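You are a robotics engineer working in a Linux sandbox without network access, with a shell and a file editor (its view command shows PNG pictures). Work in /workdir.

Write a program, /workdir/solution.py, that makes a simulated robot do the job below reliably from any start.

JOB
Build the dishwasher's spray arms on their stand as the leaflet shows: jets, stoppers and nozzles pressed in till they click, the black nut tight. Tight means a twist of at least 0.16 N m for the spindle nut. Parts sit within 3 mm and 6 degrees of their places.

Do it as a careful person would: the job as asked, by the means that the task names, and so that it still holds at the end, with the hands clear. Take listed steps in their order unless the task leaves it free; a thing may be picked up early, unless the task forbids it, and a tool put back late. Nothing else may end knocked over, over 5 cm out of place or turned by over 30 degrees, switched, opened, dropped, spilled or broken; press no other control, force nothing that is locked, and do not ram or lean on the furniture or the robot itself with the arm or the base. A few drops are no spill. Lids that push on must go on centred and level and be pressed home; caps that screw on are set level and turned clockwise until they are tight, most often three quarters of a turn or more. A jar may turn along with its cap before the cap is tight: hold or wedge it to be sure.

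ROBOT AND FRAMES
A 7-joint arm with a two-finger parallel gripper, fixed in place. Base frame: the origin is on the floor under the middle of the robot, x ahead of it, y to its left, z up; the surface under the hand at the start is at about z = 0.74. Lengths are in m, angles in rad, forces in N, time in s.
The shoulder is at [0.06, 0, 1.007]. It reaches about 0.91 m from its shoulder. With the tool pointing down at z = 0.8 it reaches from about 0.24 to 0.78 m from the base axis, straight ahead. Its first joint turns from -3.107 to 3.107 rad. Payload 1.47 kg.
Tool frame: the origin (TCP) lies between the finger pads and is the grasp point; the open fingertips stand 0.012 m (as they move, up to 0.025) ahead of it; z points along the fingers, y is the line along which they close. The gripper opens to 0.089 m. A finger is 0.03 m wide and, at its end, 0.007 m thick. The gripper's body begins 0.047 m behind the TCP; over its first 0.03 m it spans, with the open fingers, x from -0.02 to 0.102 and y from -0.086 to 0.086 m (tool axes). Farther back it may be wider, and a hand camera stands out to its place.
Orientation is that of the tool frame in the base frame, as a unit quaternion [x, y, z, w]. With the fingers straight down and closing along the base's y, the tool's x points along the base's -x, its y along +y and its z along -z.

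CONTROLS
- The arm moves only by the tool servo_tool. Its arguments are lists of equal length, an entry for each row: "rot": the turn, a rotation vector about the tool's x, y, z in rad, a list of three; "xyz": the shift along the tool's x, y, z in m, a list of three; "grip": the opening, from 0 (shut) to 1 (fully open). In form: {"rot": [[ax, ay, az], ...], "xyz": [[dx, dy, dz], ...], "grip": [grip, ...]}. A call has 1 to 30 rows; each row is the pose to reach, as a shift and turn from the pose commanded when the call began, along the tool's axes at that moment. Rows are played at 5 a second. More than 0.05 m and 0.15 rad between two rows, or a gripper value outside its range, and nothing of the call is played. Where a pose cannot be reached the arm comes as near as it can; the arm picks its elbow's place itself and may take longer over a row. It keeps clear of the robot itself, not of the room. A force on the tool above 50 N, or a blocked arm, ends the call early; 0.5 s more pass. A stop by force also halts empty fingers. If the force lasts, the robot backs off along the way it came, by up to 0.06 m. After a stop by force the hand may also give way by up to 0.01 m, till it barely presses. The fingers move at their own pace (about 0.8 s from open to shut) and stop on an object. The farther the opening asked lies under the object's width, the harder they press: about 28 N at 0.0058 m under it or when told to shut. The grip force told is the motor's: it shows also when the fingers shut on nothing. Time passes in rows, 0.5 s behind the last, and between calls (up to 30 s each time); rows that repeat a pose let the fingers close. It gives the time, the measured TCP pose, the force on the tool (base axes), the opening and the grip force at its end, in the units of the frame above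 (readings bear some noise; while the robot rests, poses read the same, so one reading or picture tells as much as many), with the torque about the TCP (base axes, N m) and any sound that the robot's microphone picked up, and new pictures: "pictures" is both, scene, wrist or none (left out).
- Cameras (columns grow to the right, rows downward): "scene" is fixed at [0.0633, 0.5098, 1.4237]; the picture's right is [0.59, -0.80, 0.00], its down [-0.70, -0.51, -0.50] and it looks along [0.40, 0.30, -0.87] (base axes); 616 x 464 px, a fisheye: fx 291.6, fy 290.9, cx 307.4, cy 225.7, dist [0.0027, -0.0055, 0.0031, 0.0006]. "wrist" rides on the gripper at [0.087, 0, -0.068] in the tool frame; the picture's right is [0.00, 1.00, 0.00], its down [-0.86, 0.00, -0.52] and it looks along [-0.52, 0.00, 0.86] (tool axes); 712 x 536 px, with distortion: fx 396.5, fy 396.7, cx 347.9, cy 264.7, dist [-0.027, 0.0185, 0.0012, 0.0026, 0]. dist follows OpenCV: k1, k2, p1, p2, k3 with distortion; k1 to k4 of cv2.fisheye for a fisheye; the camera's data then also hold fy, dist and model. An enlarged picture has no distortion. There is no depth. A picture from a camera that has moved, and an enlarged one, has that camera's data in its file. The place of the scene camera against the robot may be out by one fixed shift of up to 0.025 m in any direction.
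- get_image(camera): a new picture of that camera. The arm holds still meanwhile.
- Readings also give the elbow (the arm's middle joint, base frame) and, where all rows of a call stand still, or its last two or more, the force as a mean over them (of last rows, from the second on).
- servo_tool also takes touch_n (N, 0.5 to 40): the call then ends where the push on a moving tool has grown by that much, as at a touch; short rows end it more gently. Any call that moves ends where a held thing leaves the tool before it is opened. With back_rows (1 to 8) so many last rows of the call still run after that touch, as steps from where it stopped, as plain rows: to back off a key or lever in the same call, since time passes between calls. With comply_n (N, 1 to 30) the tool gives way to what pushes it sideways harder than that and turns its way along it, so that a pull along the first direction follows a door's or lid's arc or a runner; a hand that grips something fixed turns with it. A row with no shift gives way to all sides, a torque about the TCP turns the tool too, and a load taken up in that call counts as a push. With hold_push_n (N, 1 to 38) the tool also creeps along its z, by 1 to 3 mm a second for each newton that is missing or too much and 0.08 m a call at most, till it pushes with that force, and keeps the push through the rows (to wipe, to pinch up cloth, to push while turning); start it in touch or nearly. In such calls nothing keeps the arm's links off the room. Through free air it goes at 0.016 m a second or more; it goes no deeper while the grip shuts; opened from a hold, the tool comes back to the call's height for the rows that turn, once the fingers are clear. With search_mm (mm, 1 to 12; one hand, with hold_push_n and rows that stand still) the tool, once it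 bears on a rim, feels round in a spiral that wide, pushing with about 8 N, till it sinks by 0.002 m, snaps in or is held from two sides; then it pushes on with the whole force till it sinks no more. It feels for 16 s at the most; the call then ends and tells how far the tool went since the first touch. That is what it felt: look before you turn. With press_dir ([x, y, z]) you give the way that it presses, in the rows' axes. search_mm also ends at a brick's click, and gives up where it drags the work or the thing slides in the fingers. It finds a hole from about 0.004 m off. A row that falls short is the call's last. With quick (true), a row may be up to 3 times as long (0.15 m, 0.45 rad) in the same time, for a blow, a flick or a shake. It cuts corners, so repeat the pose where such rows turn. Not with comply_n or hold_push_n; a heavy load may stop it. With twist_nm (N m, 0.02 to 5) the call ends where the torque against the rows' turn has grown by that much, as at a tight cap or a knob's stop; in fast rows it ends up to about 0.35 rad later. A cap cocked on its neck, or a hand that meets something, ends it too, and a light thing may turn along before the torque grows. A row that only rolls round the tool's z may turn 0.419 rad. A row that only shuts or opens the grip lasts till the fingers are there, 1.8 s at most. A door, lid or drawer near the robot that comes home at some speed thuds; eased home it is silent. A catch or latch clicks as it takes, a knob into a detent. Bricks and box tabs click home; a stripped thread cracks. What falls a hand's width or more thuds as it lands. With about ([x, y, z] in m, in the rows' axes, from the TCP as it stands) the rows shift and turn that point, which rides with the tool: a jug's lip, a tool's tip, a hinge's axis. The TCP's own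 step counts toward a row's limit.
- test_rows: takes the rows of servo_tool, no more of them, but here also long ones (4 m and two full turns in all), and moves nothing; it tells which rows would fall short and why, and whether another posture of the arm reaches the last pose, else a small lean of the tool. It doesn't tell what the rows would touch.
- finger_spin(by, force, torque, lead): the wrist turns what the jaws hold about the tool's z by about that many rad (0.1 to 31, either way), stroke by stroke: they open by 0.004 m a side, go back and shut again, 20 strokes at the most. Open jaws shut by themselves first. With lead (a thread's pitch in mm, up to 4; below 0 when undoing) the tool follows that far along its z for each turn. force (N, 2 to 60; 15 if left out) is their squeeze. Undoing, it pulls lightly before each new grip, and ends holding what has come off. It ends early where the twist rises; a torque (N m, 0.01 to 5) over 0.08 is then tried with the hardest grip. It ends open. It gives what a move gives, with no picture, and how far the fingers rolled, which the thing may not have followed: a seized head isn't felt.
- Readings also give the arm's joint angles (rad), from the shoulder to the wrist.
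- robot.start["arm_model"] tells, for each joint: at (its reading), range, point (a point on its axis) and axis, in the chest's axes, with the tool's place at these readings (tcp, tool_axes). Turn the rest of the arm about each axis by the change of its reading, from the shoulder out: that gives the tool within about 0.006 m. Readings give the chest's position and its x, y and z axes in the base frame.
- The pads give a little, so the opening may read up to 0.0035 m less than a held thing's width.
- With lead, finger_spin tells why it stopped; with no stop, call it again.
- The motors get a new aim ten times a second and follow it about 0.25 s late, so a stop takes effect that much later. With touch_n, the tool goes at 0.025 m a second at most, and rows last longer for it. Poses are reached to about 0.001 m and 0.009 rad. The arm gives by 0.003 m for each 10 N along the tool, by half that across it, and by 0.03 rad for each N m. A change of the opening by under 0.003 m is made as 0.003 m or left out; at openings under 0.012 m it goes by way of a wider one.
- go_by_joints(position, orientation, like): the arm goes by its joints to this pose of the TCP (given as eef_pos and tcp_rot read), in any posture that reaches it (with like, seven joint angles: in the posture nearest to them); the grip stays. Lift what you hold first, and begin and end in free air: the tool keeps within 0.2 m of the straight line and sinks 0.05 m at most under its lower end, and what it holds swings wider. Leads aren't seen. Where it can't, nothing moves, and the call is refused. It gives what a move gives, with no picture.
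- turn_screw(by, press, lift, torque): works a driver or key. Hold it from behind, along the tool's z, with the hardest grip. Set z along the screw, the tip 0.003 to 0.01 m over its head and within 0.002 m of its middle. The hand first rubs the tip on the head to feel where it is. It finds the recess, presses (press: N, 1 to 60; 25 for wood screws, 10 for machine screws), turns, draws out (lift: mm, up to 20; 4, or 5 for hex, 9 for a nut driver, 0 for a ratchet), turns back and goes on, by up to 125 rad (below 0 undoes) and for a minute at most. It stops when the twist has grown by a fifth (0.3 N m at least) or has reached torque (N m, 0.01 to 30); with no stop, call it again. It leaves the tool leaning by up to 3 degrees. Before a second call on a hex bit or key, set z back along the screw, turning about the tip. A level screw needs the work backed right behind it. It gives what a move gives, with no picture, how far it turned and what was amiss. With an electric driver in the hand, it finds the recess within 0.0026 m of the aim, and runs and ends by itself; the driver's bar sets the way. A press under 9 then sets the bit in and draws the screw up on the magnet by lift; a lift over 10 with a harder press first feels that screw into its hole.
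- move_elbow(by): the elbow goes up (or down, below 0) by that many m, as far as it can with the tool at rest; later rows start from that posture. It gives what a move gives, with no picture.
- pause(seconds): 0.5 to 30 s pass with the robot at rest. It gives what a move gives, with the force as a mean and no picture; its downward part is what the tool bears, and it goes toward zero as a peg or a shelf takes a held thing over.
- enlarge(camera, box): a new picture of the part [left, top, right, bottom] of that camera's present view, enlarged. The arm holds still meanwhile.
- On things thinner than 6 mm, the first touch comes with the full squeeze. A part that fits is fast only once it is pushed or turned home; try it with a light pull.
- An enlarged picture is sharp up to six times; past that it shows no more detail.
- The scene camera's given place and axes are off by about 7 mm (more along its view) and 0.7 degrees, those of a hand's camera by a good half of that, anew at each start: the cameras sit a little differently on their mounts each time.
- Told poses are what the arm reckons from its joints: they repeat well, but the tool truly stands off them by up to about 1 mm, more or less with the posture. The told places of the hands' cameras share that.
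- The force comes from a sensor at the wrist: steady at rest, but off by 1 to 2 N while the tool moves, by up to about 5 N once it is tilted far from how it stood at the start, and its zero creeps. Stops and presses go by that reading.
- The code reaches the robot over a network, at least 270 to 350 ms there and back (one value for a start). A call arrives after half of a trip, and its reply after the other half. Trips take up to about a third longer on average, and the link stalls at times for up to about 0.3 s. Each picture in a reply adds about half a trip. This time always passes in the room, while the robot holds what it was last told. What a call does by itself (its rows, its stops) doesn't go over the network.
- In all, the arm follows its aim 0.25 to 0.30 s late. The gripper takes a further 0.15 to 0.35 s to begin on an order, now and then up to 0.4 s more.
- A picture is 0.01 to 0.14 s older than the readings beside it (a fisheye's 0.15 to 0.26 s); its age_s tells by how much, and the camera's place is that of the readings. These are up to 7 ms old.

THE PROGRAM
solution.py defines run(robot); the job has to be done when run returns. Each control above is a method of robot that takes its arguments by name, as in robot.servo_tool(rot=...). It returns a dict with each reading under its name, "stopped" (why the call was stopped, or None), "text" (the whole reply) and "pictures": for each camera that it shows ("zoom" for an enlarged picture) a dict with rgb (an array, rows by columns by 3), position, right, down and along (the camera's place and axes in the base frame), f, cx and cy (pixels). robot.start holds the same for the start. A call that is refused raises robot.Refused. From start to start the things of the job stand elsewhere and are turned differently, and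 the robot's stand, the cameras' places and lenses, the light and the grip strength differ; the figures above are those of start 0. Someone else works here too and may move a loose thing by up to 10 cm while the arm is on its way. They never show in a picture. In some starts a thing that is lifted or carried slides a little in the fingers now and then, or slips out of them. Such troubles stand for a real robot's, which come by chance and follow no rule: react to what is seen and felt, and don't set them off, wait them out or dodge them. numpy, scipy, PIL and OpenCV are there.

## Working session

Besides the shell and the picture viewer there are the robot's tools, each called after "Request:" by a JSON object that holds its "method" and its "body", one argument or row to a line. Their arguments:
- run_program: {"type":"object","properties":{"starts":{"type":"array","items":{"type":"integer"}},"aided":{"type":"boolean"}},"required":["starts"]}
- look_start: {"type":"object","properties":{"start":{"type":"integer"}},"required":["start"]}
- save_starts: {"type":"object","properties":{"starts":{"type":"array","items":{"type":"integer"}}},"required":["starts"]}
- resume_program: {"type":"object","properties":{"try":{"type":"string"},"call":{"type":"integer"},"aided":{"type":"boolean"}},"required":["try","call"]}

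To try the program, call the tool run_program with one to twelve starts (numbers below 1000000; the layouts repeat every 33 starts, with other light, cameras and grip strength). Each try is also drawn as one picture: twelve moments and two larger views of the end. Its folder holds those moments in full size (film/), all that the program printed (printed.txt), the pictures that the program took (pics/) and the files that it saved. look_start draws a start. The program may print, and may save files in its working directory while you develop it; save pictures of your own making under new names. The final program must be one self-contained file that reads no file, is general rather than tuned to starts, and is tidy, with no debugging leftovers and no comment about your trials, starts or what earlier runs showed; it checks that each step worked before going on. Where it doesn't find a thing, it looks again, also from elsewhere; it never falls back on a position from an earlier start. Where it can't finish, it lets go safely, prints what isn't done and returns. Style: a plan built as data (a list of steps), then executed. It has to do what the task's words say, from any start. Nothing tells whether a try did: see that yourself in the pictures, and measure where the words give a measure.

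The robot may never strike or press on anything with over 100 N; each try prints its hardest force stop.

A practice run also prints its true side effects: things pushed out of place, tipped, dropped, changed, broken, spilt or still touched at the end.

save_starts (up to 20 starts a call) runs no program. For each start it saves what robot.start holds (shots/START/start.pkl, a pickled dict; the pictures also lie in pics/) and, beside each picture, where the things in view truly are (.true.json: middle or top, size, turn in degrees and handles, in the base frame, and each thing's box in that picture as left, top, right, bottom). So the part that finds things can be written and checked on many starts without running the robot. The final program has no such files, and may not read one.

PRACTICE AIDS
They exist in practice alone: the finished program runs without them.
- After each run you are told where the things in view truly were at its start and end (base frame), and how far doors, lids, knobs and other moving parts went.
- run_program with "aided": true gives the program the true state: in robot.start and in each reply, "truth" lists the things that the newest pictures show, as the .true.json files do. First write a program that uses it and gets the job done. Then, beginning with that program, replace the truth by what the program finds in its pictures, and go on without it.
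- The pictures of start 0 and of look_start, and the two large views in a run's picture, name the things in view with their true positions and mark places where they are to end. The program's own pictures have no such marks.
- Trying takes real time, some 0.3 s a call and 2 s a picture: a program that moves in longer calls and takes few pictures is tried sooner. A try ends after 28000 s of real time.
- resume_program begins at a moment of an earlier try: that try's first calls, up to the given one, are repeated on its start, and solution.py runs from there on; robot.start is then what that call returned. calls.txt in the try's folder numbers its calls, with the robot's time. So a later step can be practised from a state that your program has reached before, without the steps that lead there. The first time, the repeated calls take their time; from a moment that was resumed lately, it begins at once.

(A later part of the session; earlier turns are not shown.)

```bash
sed -n 1,520p /workdir/solution.py
```

```text
"""Builds the dishwasher's spray arms on their stand, in the order of the leaflet.

The job is a list of steps (see `make_plan`).  Each step finds its part with the hand's camera,
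fits it and checks the result; a step that goes wrong is tried again from a fresh look.
Lengths are in metres.  Places are in the base frame, but with heights counted from the table.
"""
from copy import copy
from dataclasses import dataclass, field, replace
from functools import lru_cache
from itertools import chain, groupby, islice, product

import cv2
import numpy as np
from scipy.ndimage import map_coordinates
from scipy.optimize import least_squares, minimize
from scipy.spatial.transform import Rotation

# ---------------------------------------------------------------------------------------------
# The parts and their places
# ---------------------------------------------------------------------------------------------


@dataclass(frozen=True)
class Round:
    """A turned part.  Pegs have a stem under the head; the others go over the spindle."""
    name: str
    colour: str
    radius: float
    length: float
    face: float                 # radius of the top face
    stem: float = 0.0           # radius of the stem
    stem_length: float = 0.0
    bore: float = 0.0
    grip_lean: float = 0.0      # how far the fingers lean off square to the part's axis


@dataclass(frozen=True)
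class Slab:
    """A flat thing with a rectangular outline."""
    name: str
    length: float
    width: float
    height: float
    hub: float = 0.0
    mouth: float = 0.0          # radius of the holes' chamfers
    holes: tuple = ()           # distances from the middle
    face: float = 0.00665       # radius of the bore's rim
    tipping: float = 0.0        # how far an arm tips on the spindle under a light push


JET = Round("jet", "blue", 0.0085, 0.024, 0.0066, 0.0045, 0.008, grip_lean=0.14)
STOPPER = replace(JET, name="stopper", colour="red")
NOZZLE = Round("nozzle", "brass", 0.007, 0.023, 0.00508, 0.0035, 0.009, grip_lean=0.055)
RING = Round("bearing ring", "white", 0.016, 0.009, 0.01555, bore=0.0065)
SPACER = Round("spacer", "orange", 0.013, 0.026, 0.0125, bore=0.0065)
NUT = Round("spindle nut", "black", 0.0165, 0.019, 0.0141)
SMALL_KINDS = (JET, STOPPER, NOZZLE, SPACER, RING, NUT)

PLATE = Slab("stand", 0.38, 0.07, 0.008)
WASH_ARM = Slab("wash arm", 0.37, 0.036, 0.018, 0.024, 0.00655, (0.05, 0.09, 0.13, 0.17))
RINSE_ARM = Slab("rinse arm", 0.28, 0.02, 0.016, 0.017, 0.00505, (0.062, 0.122), tipping=0.07)
JET_BOARD = Slab("jet board", 0.194, 0.094, 0.014)
NOZZLE_BOARD = Slab("nozzle board", 0.094, 0.094, 0.014)
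LEAFLET = Slab("leaflet", 0.42, 0.08, 0.27)

TABLE_HEIGHT = 0.74
BOSS_RADIUS, BOSS_TOP = 0.021, 0.030
SPINDLE_TOP = 0.122
WASH_SEAT, SPACER_SEAT, RINSE_SEAT, RING_SEAT, NUT_SEAT = 0.039, 0.057, 0.083, 0.099, 0.108
NUT_TRAVEL, NUT_TORQUE = 0.0086, 0.16

FULL_OPENING = 0.089
PAD_HALF_WIDTH, PAD_CORNER = 0.015, 0.005

UP = np.array([0.0, 0.0, 1.0])


@dataclass(eq=False)
class Thing:
    """A part with its middle and its axis (a peg's points from the stem to the head)."""
    kind: object
    centre: np.ndarray
    axis: np.ndarray
    seen_from: float = 1.0

    @property
    def lying(self):
        return abs(self.axis[2]) < 0.7

    @property
    def across(self):
        return unit(np.cross(UP, self.axis))


class Mishap(Exception):
    """Something didn't go as meant; the step may be tried again."""


def thickness(kind):
    """A part's size along its bore or stem."""
    return kind.height if isinstance(kind, Slab) else kind.length


def top_rims(kind):
    """The radii of the circles that show on a part's top."""
    return (kind.face, kind.bore + 0.0015) if kind in (RING, SPACER) else (kind.face,)


def fingertip(opening):
    """How far the fingertips stand ahead of the TCP."""
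    return np.interp(opening, [0, 0.014, 0.026, 0.036, 0.05, 0.089],
                     [0.0248, 0.0256, 0.0256, 0.0251, 0.0235, 0.0129])


def unit(v):
    return np.asarray(v, float) / np.linalg.norm(v)


def turn(rotvec):
    return cv2.Rodrigues(np.asarray(rotvec, float))[0]


def rotvec(matrix):
    return Rotation.from_matrix(matrix).as_rotvec()


def level(angle):
    return np.array([np.cos(angle), np.sin(angle), 0.0])


def bearing(v):
    return np.arctan2(v[1], v[0])


def wrap(angle):
    return (angle + np.pi) % (2 * np.pi) - np.pi


def apart(a, b):
    """The level distance between two places."""
    return np.hypot(a[0] - b[0], a[1] - b[1])


def at_height(place, height):
    return np.array([place[0], place[1], height])


def tool_axes(heading, lean=0.0, roll=0.0):
    """Fingers down with the camera toward `heading`, swung that way by `lean` and aside by `roll`."""
    return turn(heading * UP) @ turn([roll, 0, 0]) @ turn([0, -lean, 0]) @ np.diag([1.0, -1.0, -1.0])


def circle(axis, count=24):
    """Unit vectors all round an axis."""
    u = unit(np.cross(axis, np.eye(3)[np.argmin(np.abs(axis))]))
    angles = np.arange(count)[:, None] * 2 * np.pi / count
    return np.cos(angles) * u + np.sin(angles) * np.cross(axis, u)


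def grid(*axes):
    return np.stack(np.meshgrid(*axes, indexing="ij"), -1).reshape(-1, len(axes))


def span(low, high, step):
    return np.linspace(low, high, int(np.ceil((high - low) / step - 1e-9)) + 1)


# ---------------------------------------------------------------------------------------------
# Pictures
# ---------------------------------------------------------------------------------------------

CAMERA_PLACE = np.array([0.087, 0.0, -0.068])
CAMERA_AXES = np.array([[0, 1, 0], [-0.8565, 0, -0.5162], [-0.5162, 0, 0.8565]]).T
CAMERA_DOWN = 0.54              # the lean at which the camera looks straight down
NEUTRAL = np.array([0.16, 0.11])
HUES = {"blue": (95, 160, 0.58), "red": (-22, 20, 0.85), "orange": (-60, -22, 0.72),
        "brass": (-105, -60, 0.8)}


@dataclass
class Optics:
    """What is learnt about the hand's camera and the table while the program runs."""
    mount: np.ndarray = field(default_factory=lambda: np.zeros(6))
    table_tint: np.ndarray = field(default_factory=lambda: np.zeros(3))
    table_height: float = TABLE_HEIGHT


class View:
    """A picture of the hand's camera, with the geometry to measure in it."""

    def __init__(self, picture, optics, opening=FULL_OPENING):
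        self.picture, self.optics, self.opening, self.rgb = picture, optics, opening, picture["rgb"]
        self.focal = np.array([picture["f"], picture.get("fy", picture["f"])])
        self.middle = np.array([picture["cx"], picture["cy"]])
        self.dist = np.array(picture.get("dist", np.zeros(5)), float)
        u, _, v = np.linalg.svd(np.array([picture[k] for k in ("right", "down", "along")]).T)
        self.told_axes = u @ v
        self.told_place = np.array(picture["position"], float)

    @property
    def place(self):
        shift = self.told_axes @ self.optics.mount[:3]
        return self.told_place + shift - self.optics.table_height * UP

    @property
    def axes(self):
        return self.told_axes @ turn(self.optics.mount[3:])

    def project(self, points):
        v = (np.asarray(points) - self.place) @ self.axes
        depth = np.maximum(v[..., 2], 1e-3)
        x, y = np.clip(v[..., 0] / depth, -2, 2), np.clip(v[..., 1] / depth, -2, 2)
        k1, k2, p1, p2, k3 = self.dist
        r = x * x + y * y
        gain = 1 + r * (k1 + r * (k2 + r * k3))
        return self.middle + self.focal * np.stack(
            [x * gain + 2 * p1 * x * y + p2 * (r + 2 * x * x),
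             y * gain + 2 * p2 * x * y + p1 * (r + 2 * y * y)], -1)

    def cast(self, points, height):
        """Where the rays through these points meet a level plane."""
        place = self.place
        rays = np.asarray(points) - place
        return place + rays * ((height - place[2]) / rays[..., 2:])

    def pixel_size(self, point):
        return np.linalg.norm(point - self.place) / self.focal[0]

    @property
    def tool(self):
        """The TCP and the tool's axes as the picture was taken."""
        axes = self.told_axes @ CAMERA_AXES.T
        return self.told_place - axes @ CAMERA_PLACE - self.optics.table_height * UP, axes

    def fingers(self):
        """The two fingers, as convex shapes."""
        tcp, axes = self.tool
        across = self.opening / 2 + np.array([-0.005, 0.02])
        return [tcp + grid([-0.021, 0.021], side * across, [-0.05, fingertip(self.opening) + 0.002]) @ axes.T
                for side in (-1, 1)]


def tint(rgb):
    """Red and blue against green, and the brightness, as logarithms."""
    log = np.log(rgb.astype(np.float32) + 8)
    return np.stack([log[..., 0] - log[..., 1], log[..., 2] - log[..., 1], log[..., 1]], -1)


def table_tint(views):
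    """The commonest greenish colour in the pictures."""
    pixels = np.concatenate([tint(cv2.blur(v.rgb, (5, 5))[::5, ::5]).reshape(-1, 3) for v in views])
    pixels = pixels[pixels[:, 2] > 4]
    bins = span(-0.45, 0.05, 0.0125)
    counts = cv2.GaussianBlur(np.histogram2d(pixels[:, 0], pixels[:, 1], (bins, bins))[0], (0, 0), 1)
    i, j = np.unravel_index(np.argmax(counts * np.clip(-bins[1:, None], 0, 0.12)), counts.shape)
    near = np.linalg.norm(pixels[:, :2] - [bins[i], bins[j]], axis=1) < 0.05
    return np.median(pixels[near], axis=0) if near.any() else np.zeros(3)


class Patch:
    """A square of a level plane, to be laid over pictures."""

    def __init__(self, centre, half, cell):
        self.centre, self.cell, self.half = np.array(centre, float), cell, int(half / cell)
        steps = np.arange(-self.half, self.half + 1) * cell
        x, y = np.meshgrid(steps, steps)
        self.points = self.centre + np.stack([x, y, 0 * x], -1)

    def cells(self, points):
        return (np.asarray(points)[..., :2] - self.centre[:2]) / self.cell + self.half

    def blank(self):
        return np.zeros(self.points.shape[:2], np.uint8)

    def fill(self, image, points, value=255):
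        hull = cv2.convexHull(np.round(16 * self.cells(points)).astype(np.int32))
        return cv2.fillConvexPoly(image, hull, value, cv2.LINE_8, 4)

    def read(self, image, points):
        return map_coordinates(image, self.cells(points).T[::-1], order=1)


class Overlay(Patch):
    """A patch as one view shows it, with its colours told against the table's."""

    def __init__(self, view, centre, half, cell):
        super().__init__(centre, half, cell)
        self.view, self.pixels = view, view.project(self.points).astype(np.float32)
        blur = max(0.8, 0.5 * cell / view.pixel_size(at_height(view.place, 0)))
        rgb = cv2.remap(cv2.GaussianBlur(view.rgb, (0, 0), blur), self.pixels, None, cv2.INTER_LINEAR)
        self.tints = tint(rgb) - view.optics.table_tint.astype(np.float32)
        brightness = self.tints[..., 2]
        table = brightness[(np.hypot(self.tints[..., 0], self.tints[..., 1]) < 0.06) & (brightness > -0.7)]
        if table.size > 0.02 * brightness.size:     # the exposure differs from picture to picture
            brightness -= np.clip(np.median(table), 0.0, 0.35)

    def shown(self, hidden=()):
        """The cells in the picture that neither a finger nor one of these convex shapes covers."""
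        view = self.view
        mask = cv2.remap(np.ones(view.rgb.shape[:2], np.uint8), self.pixels, None, cv2.INTER_NEAREST)
        for shape in [*view.fingers(), *hidden]:
            below = np.minimum(shape, [np.inf, np.inf, view.place[2] - 0.005])
            self.fill(mask, view.cast(below, self.centre[2]), 0)
        return mask > 0


def ramp(x, low, high):
    return np.clip((x - low) / (high - low), 0, 1).astype(np.float32)


def not_table(tints):
    greyer = ramp(tints[..., :2] @ NEUTRAL / (NEUTRAL @ NEUTRAL), 0.48, 0.72)
    return np.maximum.reduce([greyer, ramp(np.abs(tints[..., 1]), 0.12, 0.25), ramp(tints[..., 2], 0.34, 0.42)])


def likeness(tints, colour):
    """How far each cell has the named colour, from 0 to 1."""
    a, b = tints[..., 0] - NEUTRAL[0], tints[..., 1] - NEUTRAL[1]
    strength = np.hypot(a, b)
    if colour in HUES:
        low, high, full = HUES[colour]
        hue = np.degrees(np.arctan2(b, a))
        return ramp(strength, 0.3 * full, 0.55 * full) * (hue > low) * (hue < high)
    light = ramp(tints[..., 2], -0.15, -0.02)
    return not_table(tints) * ramp(strength, 0.16, 0.11) * (light if colour == "white" else 1 - light)


def sample(image, pixels):
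    flat = pixels.reshape(-1, 1, 2).astype(np.float32)
    rows = np.resize(flat, (-(-len(flat) // 1024), 1024, 2))
    values = cv2.remap(image, rows, None, cv2.INTER_LINEAR, borderMode=cv2.BORDER_REPLICATE)
    return values.reshape(-1, *image.shape[2:])[:len(flat)].reshape(*pixels.shape[:-1], -1)


def outline_pixels(view, points, tangents):
    """Where the points of an outline show, and the outline's normals there."""
    pixels = view.project(points)
    along = view.project(points + 1e-4 * tangents) - pixels
    normals = along[..., ::-1] * [1, -1]
    return pixels, normals / np.linalg.norm(normals, axis=-1, keepdims=True)


def nearest_edges(image, pixels, normals, reach):
    """The strongest edge across each point of an outline, and how sure it is."""
    steps = np.linspace(-reach, reach, 41)
    profile = sample(image, pixels[:, None] + steps[:, None] * normals[:, None])
    slope = np.linalg.norm(np.gradient(profile, steps, axis=1), axis=2)
    peak = np.argmax(slope * np.exp(-0.5 * (steps / reach) ** 2), axis=1)
    top = slope[np.arange(len(peak)), peak]
    weight = np.clip(slope - 0.6 * top[:, None], 0, None) + 1e-9
    weight *= np.abs(steps - steps[peak, None]) < 2.5
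    shift = weight @ steps / weight.sum(1)
    return pixels + shift[:, None] * normals, top / (top + 2.0) * (np.abs(steps[peak]) < reach)


def fit_outline(views, outline, spread, reaches, noise=0.6):
    """Fits outline(x) -> (points, tangents) to the pictures' edges; x is 0 give or take spread.

    Returns x and the share of the outline that lies on an edge.
    """
    images = [cv2.GaussianBlur(v.rgb.astype(np.float32), (0, 0), 0.8) for v in views]
    spread = np.asarray(spread, float)
    x = np.zeros(len(spread))
    for reach in reaches:
        edges = []
        for view, image in zip(views, images):
            pixels, normals = outline_pixels(view, *outline(x))
            edges.append((normals, *nearest_edges(image, pixels, normals, reach)))

        def misfit(y):
            points = outline(y)[0]
            return np.concatenate([((view.project(points) - found) * normals).sum(1) / noise
                                   for view, (normals, found, _) in zip(views, edges)])

        sure = np.concatenate([e[2] for e in edges])
        soft = max(1.0, reach / noise / 6)
        for _ in range(3):
            weight = sure / np.sqrt(1 + (misfit(x) / soft) ** 2)
            x = least_squares(lambda y: np.r_[weight * misfit(y), y / spread], x,
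                              x_scale=spread, max_nfev=4).x
    return x, np.mean((np.abs(misfit(x)) < 2) & (sure > 0.3))


class Edges:
    """The directions of a picture's edges, at the coarseness of `cell` about a point."""

    def __init__(self, view, point, cell):
        self.view, self.scale = view, min(1.0, view.pixel_size(point) / cell)
        image = cv2.resize(view.rgb, None, fx=self.scale, fy=self.scale, interpolation=cv2.INTER_AREA)
        image = cv2.GaussianBlur(image.astype(np.float32), (0, 0), 1.0)
        gx, gy = cv2.Sobel(image, cv2.CV_32F, 1, 0), cv2.Sobel(image, cv2.CV_32F, 0, 1)
        xx, yy, xy = (gx * gx).sum(2), (gy * gy).sum(2), (gx * gy).sum(2)
        self.field = np.dstack([xx - yy, 2 * xy]) / (xx + yy + 30.0 ** 2)[..., None]

    def scores(self, outlines, tangents):
        """How well each of some like outlines runs along edges, from -1 to 1."""
        normals = outline_pixels(self.view, outlines.mean(0), tangents)[1]
        doubled = np.c_[normals[:, 0] ** 2 - normals[:, 1] ** 2, 2 * normals.prod(1)]
        pixels = (self.view.project(outlines) + 0.5) * self.scale - 0.5
        return (sample(self.field, pixels) * doubled).sum(2).mean(1)


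def rings(axis, radii, count):
    """Points on one or more circles round an axis."""
    return np.multiply.outer(radii, circle(axis, count)).reshape(-1, 3)


def best_rim(view, centres, axes, radii, cell=0.0002):
    """Where circles of these radii run best along edges: the score, their centre and their axis."""
    edges, best = Edges(view, centres.mean(0), cell), (-1.0, None, None)
    for axis in axes:
        spokes = rings(axis, radii, 32)
        scores = edges.scores(centres[:, None] + spokes, np.cross(axis, spokes))
        if scores.max() > best[0]:
            best = (scores.max(), centres[np.argmax(scores)], axis)
    return best


def fit_rim(views, centre, axis, radii, shifts, tilts=()):
    """Fits circles that may shift and tilt together by about the given vectors."""
    shifts, tilts = np.reshape(shifts, (-1, 3)), np.reshape(tilts, (-1, 3))
    spokes = rings(axis, radii, 72)
    tangents = np.cross(axis, spokes)

    def pose(x):
        return centre + x[:len(shifts)] @ shifts, turn(x[len(shifts):] @ tilts)

    def outline(x):
        middle, tilt = pose(x)
        return middle + spokes @ tilt.T, tangents @ tilt.T

    reach = max(2.5, 0.0005 / views[-1].pixel_size(centre))
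    x, share = fit_outline(views, outline, np.ones(len(shifts) + len(tilts)),
                           (reach, max(2.5, reach / 2), 2.5))
    middle, tilt = pose(x)
    return middle, tilt @ axis, share


def finger_outline():
    """Straight edges of the fully open fingers as the camera sees them, and their outward sides."""
    rows = []
    for s in (1, -1):
        rows += [((0.01569, s * 0.05243, z), (0, 0, 1), (0, s, 0)) for z in span(-0.0025, 0.0075, 0.0015)]
        rows += [((0.01569, s * y, 0.01031), (0, 1, 0), (0, 0, 1)) for y in span(0.0486, 0.0514, 0.0007)]
        rows += [((x, s * 0.04517, 0.01118), (1, 0, 0), (0, -s, 0)) for x in span(-0.009, 0.009, 0.002)]
        rows += [((-0.01504, s * 0.04517, z), (0, 0, 1), (0, -s, 0)) for z in span(-0.012, 0.006, 0.0017)]
    return [np.array(column, float) for column in zip(*rows)]


def find_mount(views):
    """How the camera sits off its told place, from where the open fingers show in the pictures."""
    image = np.median([v.rgb[..., 1] for v in views], axis=0).astype(np.float32)
    optics = Optics(table_height=0.0)
    told = dict(zip(("right", "down", "along"), CAMERA_AXES.T), position=CAMERA_PLACE)
    view = View({**views[0].picture, **told}, optics)
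    points, tangents, outward = finger_outline()
    spread = np.array([0.004, 0.004, 0.005, 0.006, 0.006, 0.006])

    def shown(mount):
        optics.mount = mount
        pixels, normals = outline_pixels(view, points, tangents)
        sides = np.sign(((view.project(points + 1e-3 * outward) - pixels) * normals).sum(1))
        return pixels, normals * sides[:, None]

    found, normals = shown(np.zeros(6))
    log = cv2.GaussianBlur(np.log(image + 5), (0, 0), 1.5)
    shifts = grid(np.arange(-40, 41), np.arange(-40, 41))[:, None]
    for pixels, out in zip(np.split(found, 2), np.split(normals, 2)):
        contrast = sample(log, pixels + shifts + 2 * out) - sample(log, pixels + shifts - 2 * out)
        pixels += shifts[np.argmax(contrast.sum((1, 2)))]
    mount = least_squares(lambda m: np.r_[(shown(m)[0] - found).ravel(), m / spread],
                          np.zeros(6), x_scale=spread).x
    image = cv2.GaussianBlur(image, (0, 0), 0.7)
    for reach in (5, 3):
        pixels, normals = shown(mount)
        steps = span(-reach, reach, 0.25)
        slope = np.gradient(sample(image, pixels[:, None] + steps[:, None] * normals[:, None])[..., 0], axis=1)
        weight = np.clip(slope - 0.4 * slope.max(1, keepdims=True), 0, None) + 1e-9
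        found = pixels + normals * (weight @ steps / weight.sum(1))[:, None]
        mount = least_squares(
            lambda m: np.r_[((shown(m)[0] - found) * normals).sum(1) / 0.15, m / spread],
            mount, x_scale=spread, loss="soft_l1").x
    return mount


def square_mount(optics, sightings):
    """Turns the camera's mount about the fingertips till some (view, place) agree.  Returns that place."""
    mount, places = optics.mount, np.array([place for _, place in sightings])
    pixels = [view.project(place) for view, place in sightings]
    pivot = CAMERA_AXES.T @ ([0.0, 0.0, 0.008] - CAMERA_PLACE)

    def misfit(x):
        tilt = np.array([x[0], x[1], 0.0])
        optics.mount = mount + np.r_[np.cross(pivot, tilt), tilt]
        place = places.mean(0) + [x[2], x[3], 0.0]
        errors = [(view.project(place) - pixel) * view.pixel_size(place) for (view, _), pixel in zip(sightings, pixels)]
        return np.r_[np.ravel(errors) / 0.0003, x[:2] / 0.005]

    x = least_squares(misfit, np.zeros(4), x_scale=0.003).x
    misfit(x)
    return places.mean(0) + [x[2], x[3], 0.0]


# ---------------------------------------------------------------------------------------------
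# Finding things on the table
# ---------------------------------------------------------------------------------------------


class Chart:
    """Several views laid together on the table: +1 where a thing is, -1 on the bare table."""

    def __init__(self, views, centre, half, hidden=(), cell=0.003):
        self.patch = Patch(at_height(centre, 0.01), half, cell)
        self.signs = self.patch.blank().astype(np.float32)
        self.bare = self.signs > 0
        nearest = np.full(self.signs.shape, np.inf)
        for view in views:
            overlay = Overlay(view, self.patch.centre, half, cell)
            solid, shown = not_table(overlay.tints), overlay.shown(hidden)
            slant = np.linalg.norm(self.patch.points - view.place, axis=2) / view.place[2]
```

```bash
sed -n 520,1050p /workdir/solution.py
```

```text
            slant = np.linalg.norm(self.patch.points - view.place, axis=2) / view.place[2]
            better = shown & (slant < nearest)
            self.signs[better], nearest[better] = 2 * solid[better] - 1, slant[better]
            self.bare |= shown & (solid < 0.3)
        self.table = self.patch.blank()
        side = int(0.025 / cell)
        wide = cv2.erode(self.bare.astype(np.uint8), np.ones((side, side), np.uint8), borderValue=0)
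        if wide.any():
            cv2.fillConvexPoly(self.table, cv2.convexHull(cv2.findNonZero(wide)), 1)
            self.table = cv2.dilate(self.table, np.ones((side, side), np.uint8))
        self.signs *= self.table

    @staticmethod
    def stencil(kind):
        """Points on a slab and round it, with weights that score 1 for a perfect match."""
        band, (x, y) = 0.012, (kind.length / 2, kind.width / 2)
        points = grid(span(-x - band, x + band, 0.002), span(-y - band, y + band, 0.001))
        inside = (np.abs(points) < [x, y]).all(1) | (np.hypot(*points.T) < kind.hub)
        around = ~inside & ((points[:, 1] < y) | (kind is not LEAFLET))
        return points, 0.5 * inside / inside.sum() - 0.5 * around / around.sum()

    def score(self, kind, x, y, angle):
        points, weights = self.stencil(kind)
        return weights @ self.patch.read(self.signs, points @ turn(angle * UP)[:2, :2].T + [x, y])

    def locate(self, kind):
        """The best place for a slab on the chart, and its score."""
        points, weights = self.stencil(kind)
        cell, best = self.patch.cell, (-1.0,)
        half = int(np.hypot(*points.T).max() / cell) + 1
        padded = cv2.copyMakeBorder(self.signs, half, half, half, half, cv2.BORDER_CONSTANT)
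        for angle in np.arange(0, 2 * np.pi if kind is LEAFLET else np.pi, 0.07):
            cells = np.round(points @ turn(angle * UP)[:2, :2].T / cell).astype(int) + half
            template = np.zeros((2 * half + 1, 2 * half + 1), np.float32)
            np.add.at(template, (cells[:, 1], cells[:, 0]), weights)
            _, score, _, (i, j) = cv2.minMaxLoc(cv2.matchTemplate(padded, template, cv2.TM_CCORR))
            if score > best[0]:
                best = (score, *self.patch.points[j, i, :2], angle)
        return self.refine(Thing(kind, at_height(best[1:3], kind.height / 2), level(best[3])))

    def refine(self, thing):
        x, score = climb(lambda x: self.score(thing.kind, *x),
                         [*thing.centre[:2], bearing(thing.axis)], [0.003, 0.003, 0.03])
        return Thing(thing.kind, at_height(x, thing.centre[2]), level(x[2])), score

    def erase(self, shape):
        self.patch.fill(self.signs, shape, 0)

    def shows_gone(self, slab):
        """Whether much bare table shows where the slab should be."""
        points, weights = self.stencil(slab.kind)
        inside = points[weights > 0] @ np.array([slab.axis, slab.across]) + slab.centre
        return np.mean(self.patch.read(self.signs, inside) < -0.5) > 0.2


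def climb(score, start, steps):
    """The local maximum of a score."""
    start, steps = np.array(start), np.array(steps)
    simplex = np.vstack([np.zeros(len(start)), np.eye(len(start))])
    best = minimize(lambda x: -score(start + x * steps), simplex[0], method="Nelder-Mead",
                    options={"initial_simplex": simplex, "xatol": 0.03, "fatol": 1.0})
    return start + best.x * steps, -best.fun


def disc(radius):
    size = 2 * int(round(radius)) + 1
    return cv2.getStructuringElement(cv2.MORPH_ELLIPSE, (size, size))


def corners(slab, margin=0.0, extra_height=0.0):
    x, y, z = np.array([slab.kind.length, slab.kind.width, slab.kind.height]) / 2
    local = grid([-x - margin, x + margin], [-y - margin, y + margin], [-z, z + extra_height])
    return slab.centre + local @ np.array([slab.axis, slab.across, UP])


def covers(slab, point, margin=0.0):
    offset = point - slab.centre
    return (abs(offset @ slab.axis) < slab.kind.length / 2 + margin
            and abs(offset @ slab.across) < slab.kind.width / 2 + margin)


def shells(kind, centre, axis):
    """The convex pieces of a turned part, each as points on its rims."""
    spokes, foot = circle(axis, 16), centre - axis * kind.length / 2
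    if kind.stem:
        pieces = [[(0.0, 0.65 * kind.stem), (0.002, kind.stem), (kind.stem_length, kind.stem)],
                  [(kind.stem_length, 0.96 * kind.radius), (kind.length - 0.004, 0.96 * kind.radius),
                   (kind.length, kind.face)]]
    else:
        chamfer = kind.radius - kind.face
        pieces = [[(0.0, kind.radius), (kind.length - chamfer, kind.radius), (kind.length, kind.face)]]
    return [np.concatenate([foot + h * axis + r * spokes for h, r in piece]) for piece in pieces]


def resting(kind, place, axis, support):
    """A part at rest on its support; a peg with its head up has its stem in a hole."""
    height = kind.length / 2 - kind.stem_length * (axis[2] > 0) if abs(axis[2]) > 0.7 else 0.96 * kind.radius
    return Thing(kind, at_height(place, support + height), axis)


def resting_axes(kind, support):
    """The ways in which a part may rest; only the boards have holes for a peg's stem."""
    lying = [level(angle) for angle in np.arange(0, 2 * np.pi, np.pi / 12)]
    if kind.stem:
        return [UP if support == JET_BOARD.height else -UP] + lying
    return [UP] + lying * (kind is SPACER)


def share_shown(view, part, hidden):
    patch = Overlay(view, part.centre, 0.06, 0.001)
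    points = np.concatenate(shells(part.kind, part.centre, part.axis))
    return patch.read(np.float32(patch.shown(hidden)), view.cast(points, part.centre[2])).mean()


def fit_part(view, kind, near, support, hidden, axes=None):
    """The pose of a small part about `near`, from its outline.  Returns it with a score up to 1."""
    cell = max(0.0003, 0.8 * view.pixel_size(near))
    patch = Overlay(view, at_height(near, support + 0.008), kind.length + kind.radius + 0.014, cell)
    shown = patch.shown(hidden)
    signs = (2 * likeness(patch.tints, kind.colour) - 1) * shown
    band = disc((0.0012 if kind.colour in HUES else 0.006) / cell)

    def weights(part):
        body, top = patch.blank(), part.centre + part.axis * kind.length / 2
        for shell in shells(kind, part.centre, part.axis):
            patch.fill(body, view.cast(shell, patch.centre[2]), 1)
        around = cv2.dilate(body, band) - body
        if kind is NUT:         # its sides mirror the table
            body = patch.fill(patch.blank(), view.cast(top + 0.0155 * circle(UP), patch.centre[2]), 1)
        elif kind.bore and not part.lying:
            patch.fill(body, view.cast(top + kind.bore * circle(UP), patch.centre[2]), 0)
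        return (body - np.float32(0.7) * around) / np.float32(body.sum() + 0.7 * around.sum() + 1)

    def match(part):
        weight = weights(part)
        return np.sum(weight * signs) / max(np.abs(weight[shown]).sum(), 0.7)

    trials, reach = [], int(0.008 / cell)
    for axis in axes or resting_axes(kind, support):
        template = weights(resting(kind, near, axis, support))[reach:-reach, reach:-reach]
        _, score, _, at = cv2.minMaxLoc(cv2.matchTemplate(signs, template, cv2.TM_CCORR))
        trials.append((score, near[:2] + (np.array(at) - reach) * cell, axis))
    fits = []
    for _, place, axis in trials[:1] + sorted(trials[1:], key=lambda trial: -trial[0])[:3]:
        def part(x):
            return resting(kind, x, turn(x[2] * UP) @ axis, support)

        x, score = climb(lambda x: match(part(x)), [*place, 0.0], [0.001, 0.001, 0.12])
        fits.append((replace(part(x), seen_from=np.linalg.norm(view.place - near)), score))
    return max(fits, key=lambda fit: fit[1] + 0.06 * fit[0].axis[2])


def spot_parts(overlay, kind, hidden, table, identify):
    """The small parts of a kind in a wide view; `identify` turns a rough place into a part or None."""
    radius = kind.radius / overlay.cell

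    def share(image, kernel):
        return cv2.filter2D(image, -1, np.float32(kernel) / kernel.sum())

    mask = likeness(overlay.tints, kind.colour) * overlay.shown(hidden)
    allowed = table & cv2.erode(np.uint8(overlay.shown()), disc(1.5 * radius))
    if kind.colour not in HUES:
        allowed &= share(mask, disc(2 * radius)) < 0.38
    for _ in range(12):
        _, most, _, (i, j) = cv2.minMaxLoc(share(mask, disc(0.9 * radius)) * allowed)
        if most < 0.45:
            return
        cv2.circle(allowed, (i, j), int(radius), 0, -1)
        part = identify(overlay.points[j, i])
        if part is not None:
            for shell in shells(kind, part.centre, part.axis):
                overlay.fill(mask, overlay.view.cast(shell, overlay.centre[2]), 0)
            yield part


def measure_stand(view, stand):
    """The stand's direction from the long edges of its plate."""
    local = grid(span(-0.185, 0.185, 0.005), [-PLATE.width / 2, PLATE.width / 2], [PLATE.height / 2])

    def outline(x):
        axis = turn(x[1] * UP) @ stand.axis
        points = stand.centre + x[0] * stand.across + local @ np.array([axis, np.cross(UP, axis), UP])
        return points, np.tile(axis, (len(points), 1))

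    x, _ = fit_outline([view], outline, [0.004, 0.03], (6, 3), 0.3)
    return Thing(PLATE, stand.centre + x[0] * stand.across, turn(x[1] * UP) @ stand.axis)


def find_rim(view, near, radius, reach, cell=0.0002, least_score=0.35):
    """A level circle at the height of `near` and within reach of it, or None."""
    steps = span(-reach, reach, 1.5 * cell)
    score, centre, _ = best_rim(view, near + grid(steps, steps, [0.0]), [UP], radius, cell)
    if score < least_score:
        return None
    return fit_rim([view], centre, UP, radius, 0.002 * np.eye(3)[:2])[0]


def measure_rinse_arm(view, arm):
    """The direction of the rinse arm on the spindle, the one nearer to that known, or None."""
    along = np.r_[span(-0.135, -0.03, 0.004), span(0.03, 0.135, 0.004)]
    local = grid(along, [-RINSE_ARM.width / 2, RINSE_ARM.width / 2], [RINSE_ARM.height / 2])

    def outline(angle, shift=0.0):
        axes = turn(angle * UP)
        return arm.centre + (local + [0, shift, 0]) @ axes.T, np.tile(axes[:, 0], (len(local), 1))

    edges, best = Edges(view, arm.centre, 0.0007), (0.4, None, None)
    shifts = span(-0.002, 0.002, 0.001)
    for angle in bearing(arm.axis) + span(-np.pi / 2, np.pi / 2, 0.008):
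        scores = edges.scores(np.array([outline(angle, s)[0] for s in shifts]), outline(angle)[1])
        if scores.max() > best[0]:
            best = (scores.max(), angle, shifts[np.argmax(scores)])
    if best[1] is None:
        return None
    x, _ = fit_outline([view], lambda x: outline(best[1] + x[0], best[2] + x[1]), [0.01, 0.002], (3,))
    return level(best[1] + x[0])


def side_facing(view, arm):
    """The way in which the peg holes face, if the arm stands on its side; else None."""
    kind, toward = arm.kind, arm.across * np.sign(arm.across @ (view.place - arm.centre))
    steps = span(-0.012, 0.012, 0.0004)
    middles = at_height(arm.centre, kind.hub) + (grid(steps, steps) + [0, kind.height / 2]) @ [arm.axis, toward]
    bore, *holes = (best_rim(view, middles + side * kind.holes[0] * arm.axis, [toward],
                             kind.mouth if side else kind.face, 0.0003)[0] for side in (0, 1, -1))
    if bore < 0.42:
        return None
    return toward if max(holes) > 0.48 else -toward


def measure_held(view, centre, axis, radii):
    """The held part's top, looked for about its expected centre and axis, all in the tool's frame.

    Between the pads a part can only slide and turn in their plane.
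    """
    tcp, axes = view.tool
    x, y, z = axes.T
    centre, axis = tcp + axes @ centre, axes @ axis

    def search(reach, tilt):
        steps = span(-reach, reach, 0.0004)
        centres = centre + grid(steps, [-0.0003, 0.0003], steps) @ axes.T
        return best_rim(view, centres, [turn(a * y) @ axis for a in span(-tilt, tilt, 0.09)], radii)

    best = search(0.0025, 0.09)
    if best[0] < 0.6:
        farther = search(0.009, 0.45)
        best = farther if farther[0] > best[0] + 0.12 else best
    if best[0] < 0.4:
        return None
    sides = [0.1 * y, 0.03 * np.cross(y, best[2])]
    middle, normal, share = fit_rim([view], best[1], best[2], radii, [0.002 * x, 0.001 * y, 0.002 * z], sides)
    return (axes.T @ (middle - tcp), axes.T @ normal) if share > 0.4 else None


# ---------------------------------------------------------------------------------------------
# What is known of the bench
# ---------------------------------------------------------------------------------------------

LEAFLET_SLOPE = 2.2
STACK = ((RING, BOSS_TOP), (WASH_ARM, WASH_SEAT), (SPACER, SPACER_SEAT), (RINSE_ARM, RINSE_SEAT),
         (RING, RING_SEAT), (NUT, NUT_SEAT))
STACKED_BEFORE = {JET: 2, STOPPER: 2, SPACER: 2, RING: 4, NUT: 5, NOZZLE: 6}


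def block(centre, top, radius=0.0, axis=(1.0, 0.0), half_length=0.0, half_width=0.0, floor=0.0):
    """An upright obstacle: a rectangle grown by `radius`, from `floor` up to `top`."""
    return (centre[0], centre[1], axis[0], axis[1], half_length, half_width, radius, top, floor)


def blocks_of(thing):
    kind = thing.kind
    if isinstance(kind, Slab):
        floor, top = thing.centre[2] - kind.height / 2, thing.centre[2] + kind.height / 2
        return [block(thing.centre, top, 0.0, thing.axis, kind.length / 2, kind.width / 2, floor),
                block(thing.centre, top, kind.hub, floor=floor)]
    if not thing.lying:
        return [block(thing.centre, thing.centre[2] + kind.length / 2, kind.radius)]
    head = thing.centre + thing.axis * kind.stem_length / 2
    return [block(head, head[2] + kind.radius, 0.0, thing.axis,
                  (kind.length - kind.stem_length) / 2, kind.radius),
            block(thing.centre, head[2] + kind.stem, 0.0, thing.axis, kind.length / 2, kind.stem)]


def block_shape(row, margin=0.002):
    """The corners of a block."""
    x, y, c, s, half_length, half_width, radius, top, floor = row
    rim = grid([-half_length, half_length], [-half_width, half_width], [floor, top])
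    rim = rim @ np.array([[c, s, 0], [-s, c, 0], UP]) + [x, y, 0]
    return (rim[:, None] + (radius + margin) * circle(UP, 8)).reshape(-1, 3)


class Obstacles:
    """Blocks on the table, and the table itself."""

    def __init__(self, blocks):
        self.rows = np.array(blocks, float).reshape(-1, 9)
        self.extent = np.hypot(self.rows[:, 4], self.rows[:, 5]) + self.rows[:, 6]

    def distances(self, points, chosen=slice(None)):
        x, y, c, s, half_length, half_width, radius = self.rows[chosen, :7].T
        dx, dy = points[:, :1] - x, points[:, 1:2] - y
        return np.hypot(np.maximum(np.abs(dx * c + dy * s) - half_length, 0),
                        np.maximum(np.abs(dy * c - dx * s) - half_width, 0)) - radius

    def depth(self, points, margin):
        """How far the points would have to rise to be clear of all that is within the margin."""
        lowest, middle = points[:, 2].min(), points.mean(0)
        reach = np.hypot(*(points - middle)[:, :2].T).max() + margin
        near = np.hypot(*(self.rows[:, :2] - middle[:2]).T) < reach + self.extent
        near &= self.rows[:, 7] > lowest - margin - 0.03
        if not near.any():
            return -lowest
        tops = np.where(self.distances(points, near) < margin, self.rows[near, 7], 0.0)
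        return np.max(tops.max(1) - points[:, 2])

    def clears(self, points, margin):
        return self.depth(points, margin) < -margin


class Bench:
    """The stand with what is built on it, and the things that lie about."""

    def __init__(self, shoulder):
        self.shoulder = shoulder
        self.chart = self.stand = self.leaflet = self.rinse_axis = None
        self.slabs, self.parts, self.clutter = {}, [], []
        self.stacked = 0            # how many entries of STACK are on the spindle
        self.pegs = {}              # for (arm, distance along it): whether the peg in that hole has clicked

    def loose(self, kind):
        return [thing for thing in [*self.slabs.values(), *self.parts] if thing.kind is kind]

    def add(self, thing):
        if isinstance(thing.kind, Slab):
            self.slabs[thing.kind] = thing
        else:
            self.parts.append(thing)

    def remove(self, thing):
        self.slabs.pop(thing.kind, None)
        self.parts = [part for part in self.parts if part is not thing]

    def on_spindle(self, kind):
        return kind in dict(STACK[:self.stacked])

    def arm_on_stand(self, kind, squared=False):
        if kind is WASH_ARM:
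            return Thing(kind, at_height(self.stand.centre, WASH_SEAT + kind.height / 2), self.stand.axis)
        axis = self.stand.across if squared or self.rinse_axis is None else self.rinse_axis
        return Thing(kind, at_height(self.stand.centre, RINSE_SEAT + kind.height / 2), axis)

    def swung(self, angle):
        """The bench as it would be with the rinse arm turned by an angle."""
        bench = copy(self)
        bench.rinse_axis = turn(angle * UP) @ self.arm_on_stand(RINSE_ARM).axis
        return bench

    def hole(self, kind, distance, squared=False):
        arm = self.arm_on_stand(kind, squared)
        return arm.centre + distance * arm.axis + kind.height / 2 * UP

    def stand_blocks(self):
        """The spindle and the cradles."""
        stand = self.stand
        return [block(stand.centre, BOSS_TOP, 0.025), block(stand.centre, SPINDLE_TOP, 0.006),
                *(block(stand.centre + side * 0.15 * stand.axis, 0.052, 0.0, stand.axis, 0.009, 0.026)
                  for side in (-1, 1))]

    def built_blocks(self, stacked=None):
        """What is built, or what will be once `stacked` parts are on the spindle, with their pegs."""
        blocks, planned = [], stacked is not None
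        for kind, seat in STACK[:stacked if planned else self.stacked]:
            if isinstance(kind, Round):
                blocks.append(block(self.stand.centre, seat + kind.length, kind.radius, floor=seat))
                continue
            blocks += blocks_of(self.arm_on_stand(kind, planned))
            peg = JET if kind is WASH_ARM else NOZZLE
            for distance in (side * d for d in kind.holes for side in (-1, 1)):
                if planned or (kind, distance) in self.pegs:
                    hole = self.hole(kind, distance, planned)
                    blocks.append(block(hole, hole[2] + peg.length - peg.stem_length, peg.radius, floor=hole[2]))
        return blocks

    def leaflet_blocks(self):
        """The leaflet as a stair, a little short: a finger may brush past its ends."""
        if self.leaflet is None:
            return []
        back = self.leaflet.across
        foot = self.leaflet.centre - back * LEAFLET.width / 2
        return [block(foot + back * (depth + 0.22) / 2, min(LEAFLET.height, (depth + 0.012) * LEAFLET_SLOPE),
                      0.0, self.leaflet.axis, LEAFLET.length / 2 - 0.002, (0.22 - depth) / 2)
                for depth in span(0.0, 0.12, 0.012)]

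    def obstacles(self, without=(), stacked=None):
        blocks = self.leaflet_blocks() + self.clutter
        if self.stand is not None:
            blocks += blocks_of(self.stand) + self.stand_blocks() + self.built_blocks(stacked)
        for thing in [*self.slabs.values(), *self.parts]:
            if thing not in without:
                blocks += blocks_of(thing)
        return Obstacles(blocks)

    def support(self, place):
        """The height of what a small part would lie on there."""
        return max([0.0] + [s.kind.height for s in [self.stand, *self.slabs.values()] if covers(s, place, 0.003)])

    def on_table(self, place, margin=0.0):
        ring = place + margin * circle(UP, 8)
        return bool(np.all(self.chart.patch.read(self.chart.table.astype(np.float32), ring) > 0.5))

    def leeway(self):
        """For each cell of the chart, how far a part may roll and still be on the table and in reach."""
        patch = self.chart.patch
        in_reach = np.linalg.norm((patch.points - self.shoulder)[..., :2], axis=2) < 0.84
        return cv2.distanceTransform(self.chart.table * in_reach, cv2.DIST_L2, 5) * patch.cell

    def leaflet_shape(self):
        if self.leaflet is None:
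            return []
        side, depth = grid(span(-0.22, 0.22, 0.04), span(0.0, 0.2, 0.02)).T
        height = np.minimum(depth * LEAFLET_SLOPE, LEAFLET.height)
        foot = at_height(self.leaflet.centre - self.leaflet.across * LEAFLET.width / 2, 0.0)
        local = np.r_[np.c_[side, depth, height], np.c_[side, depth, 0 * height]]
        return [foot + local @ np.array([self.leaflet.axis, self.leaflet.across, UP])]

    def lookalikes(self, kind):
        """Shapes of the things that may hide this kind of part or be taken for it."""
        blocks = self.stand_blocks() + self.built_blocks()
        if kind.colour in HUES:
            return self.leaflet_shape() + [np.maximum(block_shape(row, 0.003), [-9, -9, 0.024]) for row in blocks]
        for slab in [self.stand, *self.slabs.values()]:
            if slab.kind.hub or (slab.kind is PLATE) == (kind is NUT):
                blocks += blocks_of(slab)
        return self.leaflet_shape() + [block_shape(row) for row in blocks]

    def read_survey(self, views):
        """Finds all that is on the table anew."""
        self.chart = chart = Chart(views, self.stand.centre, 0.8, [block_shape(row) for row in self.built_blocks()])
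        chart.erase(corners(self.stand, 0.002))
        self.slabs, self.parts, self.leaflet, self.clutter = {}, [], None, []
        for kind in (JET_BOARD, WASH_ARM, RINSE_ARM, NOZZLE_BOARD, LEAFLET):
            if not self.on_spindle(kind):
                slab, score = chart.locate(kind)
                if score > (0.45 if kind is LEAFLET else 0.6):
                    self.slabs[kind] = slab
                    chart.erase(corners(slab, 0.002))
        self.leaflet = self.slabs.pop(LEAFLET, None)
        for view in views:
            self.note_parts(view, 0.45)
        self.clutter = self.unknown_blocks(views)

    def unknown_blocks(self, views):
        """Whatever else stands on the table counts as tall."""
        chart = Chart(views, self.stand.centre, 0.8, self.lookalikes(JET))
        rest = ((chart.signs > 0) & ~chart.bare).astype(np.uint8)
        for row in self.obstacles().rows:
            chart.patch.fill(rest, block_shape(row, 0.015), 0)
        rest = cv2.morphologyEx(rest, cv2.MORPH_OPEN, disc(6))
        blocks = []
        for outline in cv2.findContours(rest, cv2.RETR_EXTERNAL, cv2.CHAIN_APPROX_SIMPLE)[0]:
            (i, j), size, angle = cv2.minAreaRect(outline)
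            centre = chart.patch.centre[:2] + (np.array([i, j]) - chart.patch.half) * chart.patch.cell
            blocks.append(block(centre, 0.2, 0.01, level(np.radians(angle)),
                                *np.multiply(size, chart.patch.cell / 2)))
        return blocks

    def note_parts(self, view, half):
        """Brings the list of small parts up to date with a wide view."""
        overlay = Overlay(view, at_height(view.place, 0.01), half, 0.0015)
        table = self.chart.patch.read(self.chart.table, overlay.points.reshape(-1, 3))
        table = table.reshape(overlay.points.shape[:2])
        seen = []
        for kind in SMALL_KINDS:
            hidden = self.lookalikes(kind)

            def identify(near):
                for known in self.parts:
                    if (known.kind is kind and known not in seen and apart(known.centre, near) < 0.011
                            and known.seen_from < 0.9 * np.linalg.norm(view.place - near)):
                        return known
                part, score = fit_part(view, kind, near, self.support(near), hidden)
                alone = not any(apart(part.centre, p.centre) < 0.011 for p in seen)
                return part if score > 0.62 and alone and self.on_table(part.centre) else None

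            for part in spot_parts(overlay, kind, hidden, table, identify):
                seen.append(part)
        self.parts = seen + [p for p in self.parts if apart(p.centre, view.place) > 0.06
                             and not any(apart(p.centre, s.centre) < 0.014 for s in seen)]

    def slab_moved(self, view):
        chart = Chart([view], view.place, 0.3)
        return any(chart.shows_gone(slab) for slab in self.slabs.values())


# ---------------------------------------------------------------------------------------------
# The arm: its shape, its postures and its ways
# ---------------------------------------------------------------------------------------------

MAST = np.array([-0.11, 0.17])  # where the robot's own mast stands


def box_points(x, y, z, step):
    points = grid(span(*x, step), span(*y, step), span(*z, step))
    low, high = points.min(0), points.max(0)
    return points[((points == low) | (points == high))[:, [0, 2]].any(1)]


def mirrored(points):
    return np.r_[points, points * [1, -1, 1]]


@lru_cache(maxsize=None)
def finger_points(opening):
    """Points on the fingers, in the tool's frame."""
    tip, y, half = fingertip(opening), opening / 2, PAD_HALF_WIDTH + 0.001
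    arc = span(0, np.pi / 2, 0.4)
    edge = np.r_[grid(span(0, half - PAD_CORNER, 0.003), [tip]),
                 np.c_[half - PAD_CORNER * (1 - np.sin(arc)), tip - PAD_CORNER * (1 - np.cos(arc))],
                 grid([half], span(tip - 0.045, tip - PAD_CORNER, 0.005))]
    edge = np.r_[edge, edge * [-1, 1]]
    plates = [np.insert(edge, 1, y + depth, axis=1) for depth in (0.0, 0.0037, 0.0073)]
    rib = box_points((-0.009, 0.009), (y + 0.011, y + 0.0145), (tip - 0.045, tip - 0.012), 0.006)
    joint = box_points((-0.018, 0.018), (y, y + 0.018), (tip - 0.06, tip - 0.042), 0.009)
    return mirrored(np.concatenate(plates + [rib, joint]))


@lru_cache(maxsize=None)
def closing_points(opening, width):
    """Points on the open fingers, and on their pads once they have shut on something."""
    shut = finger_points(width)
```

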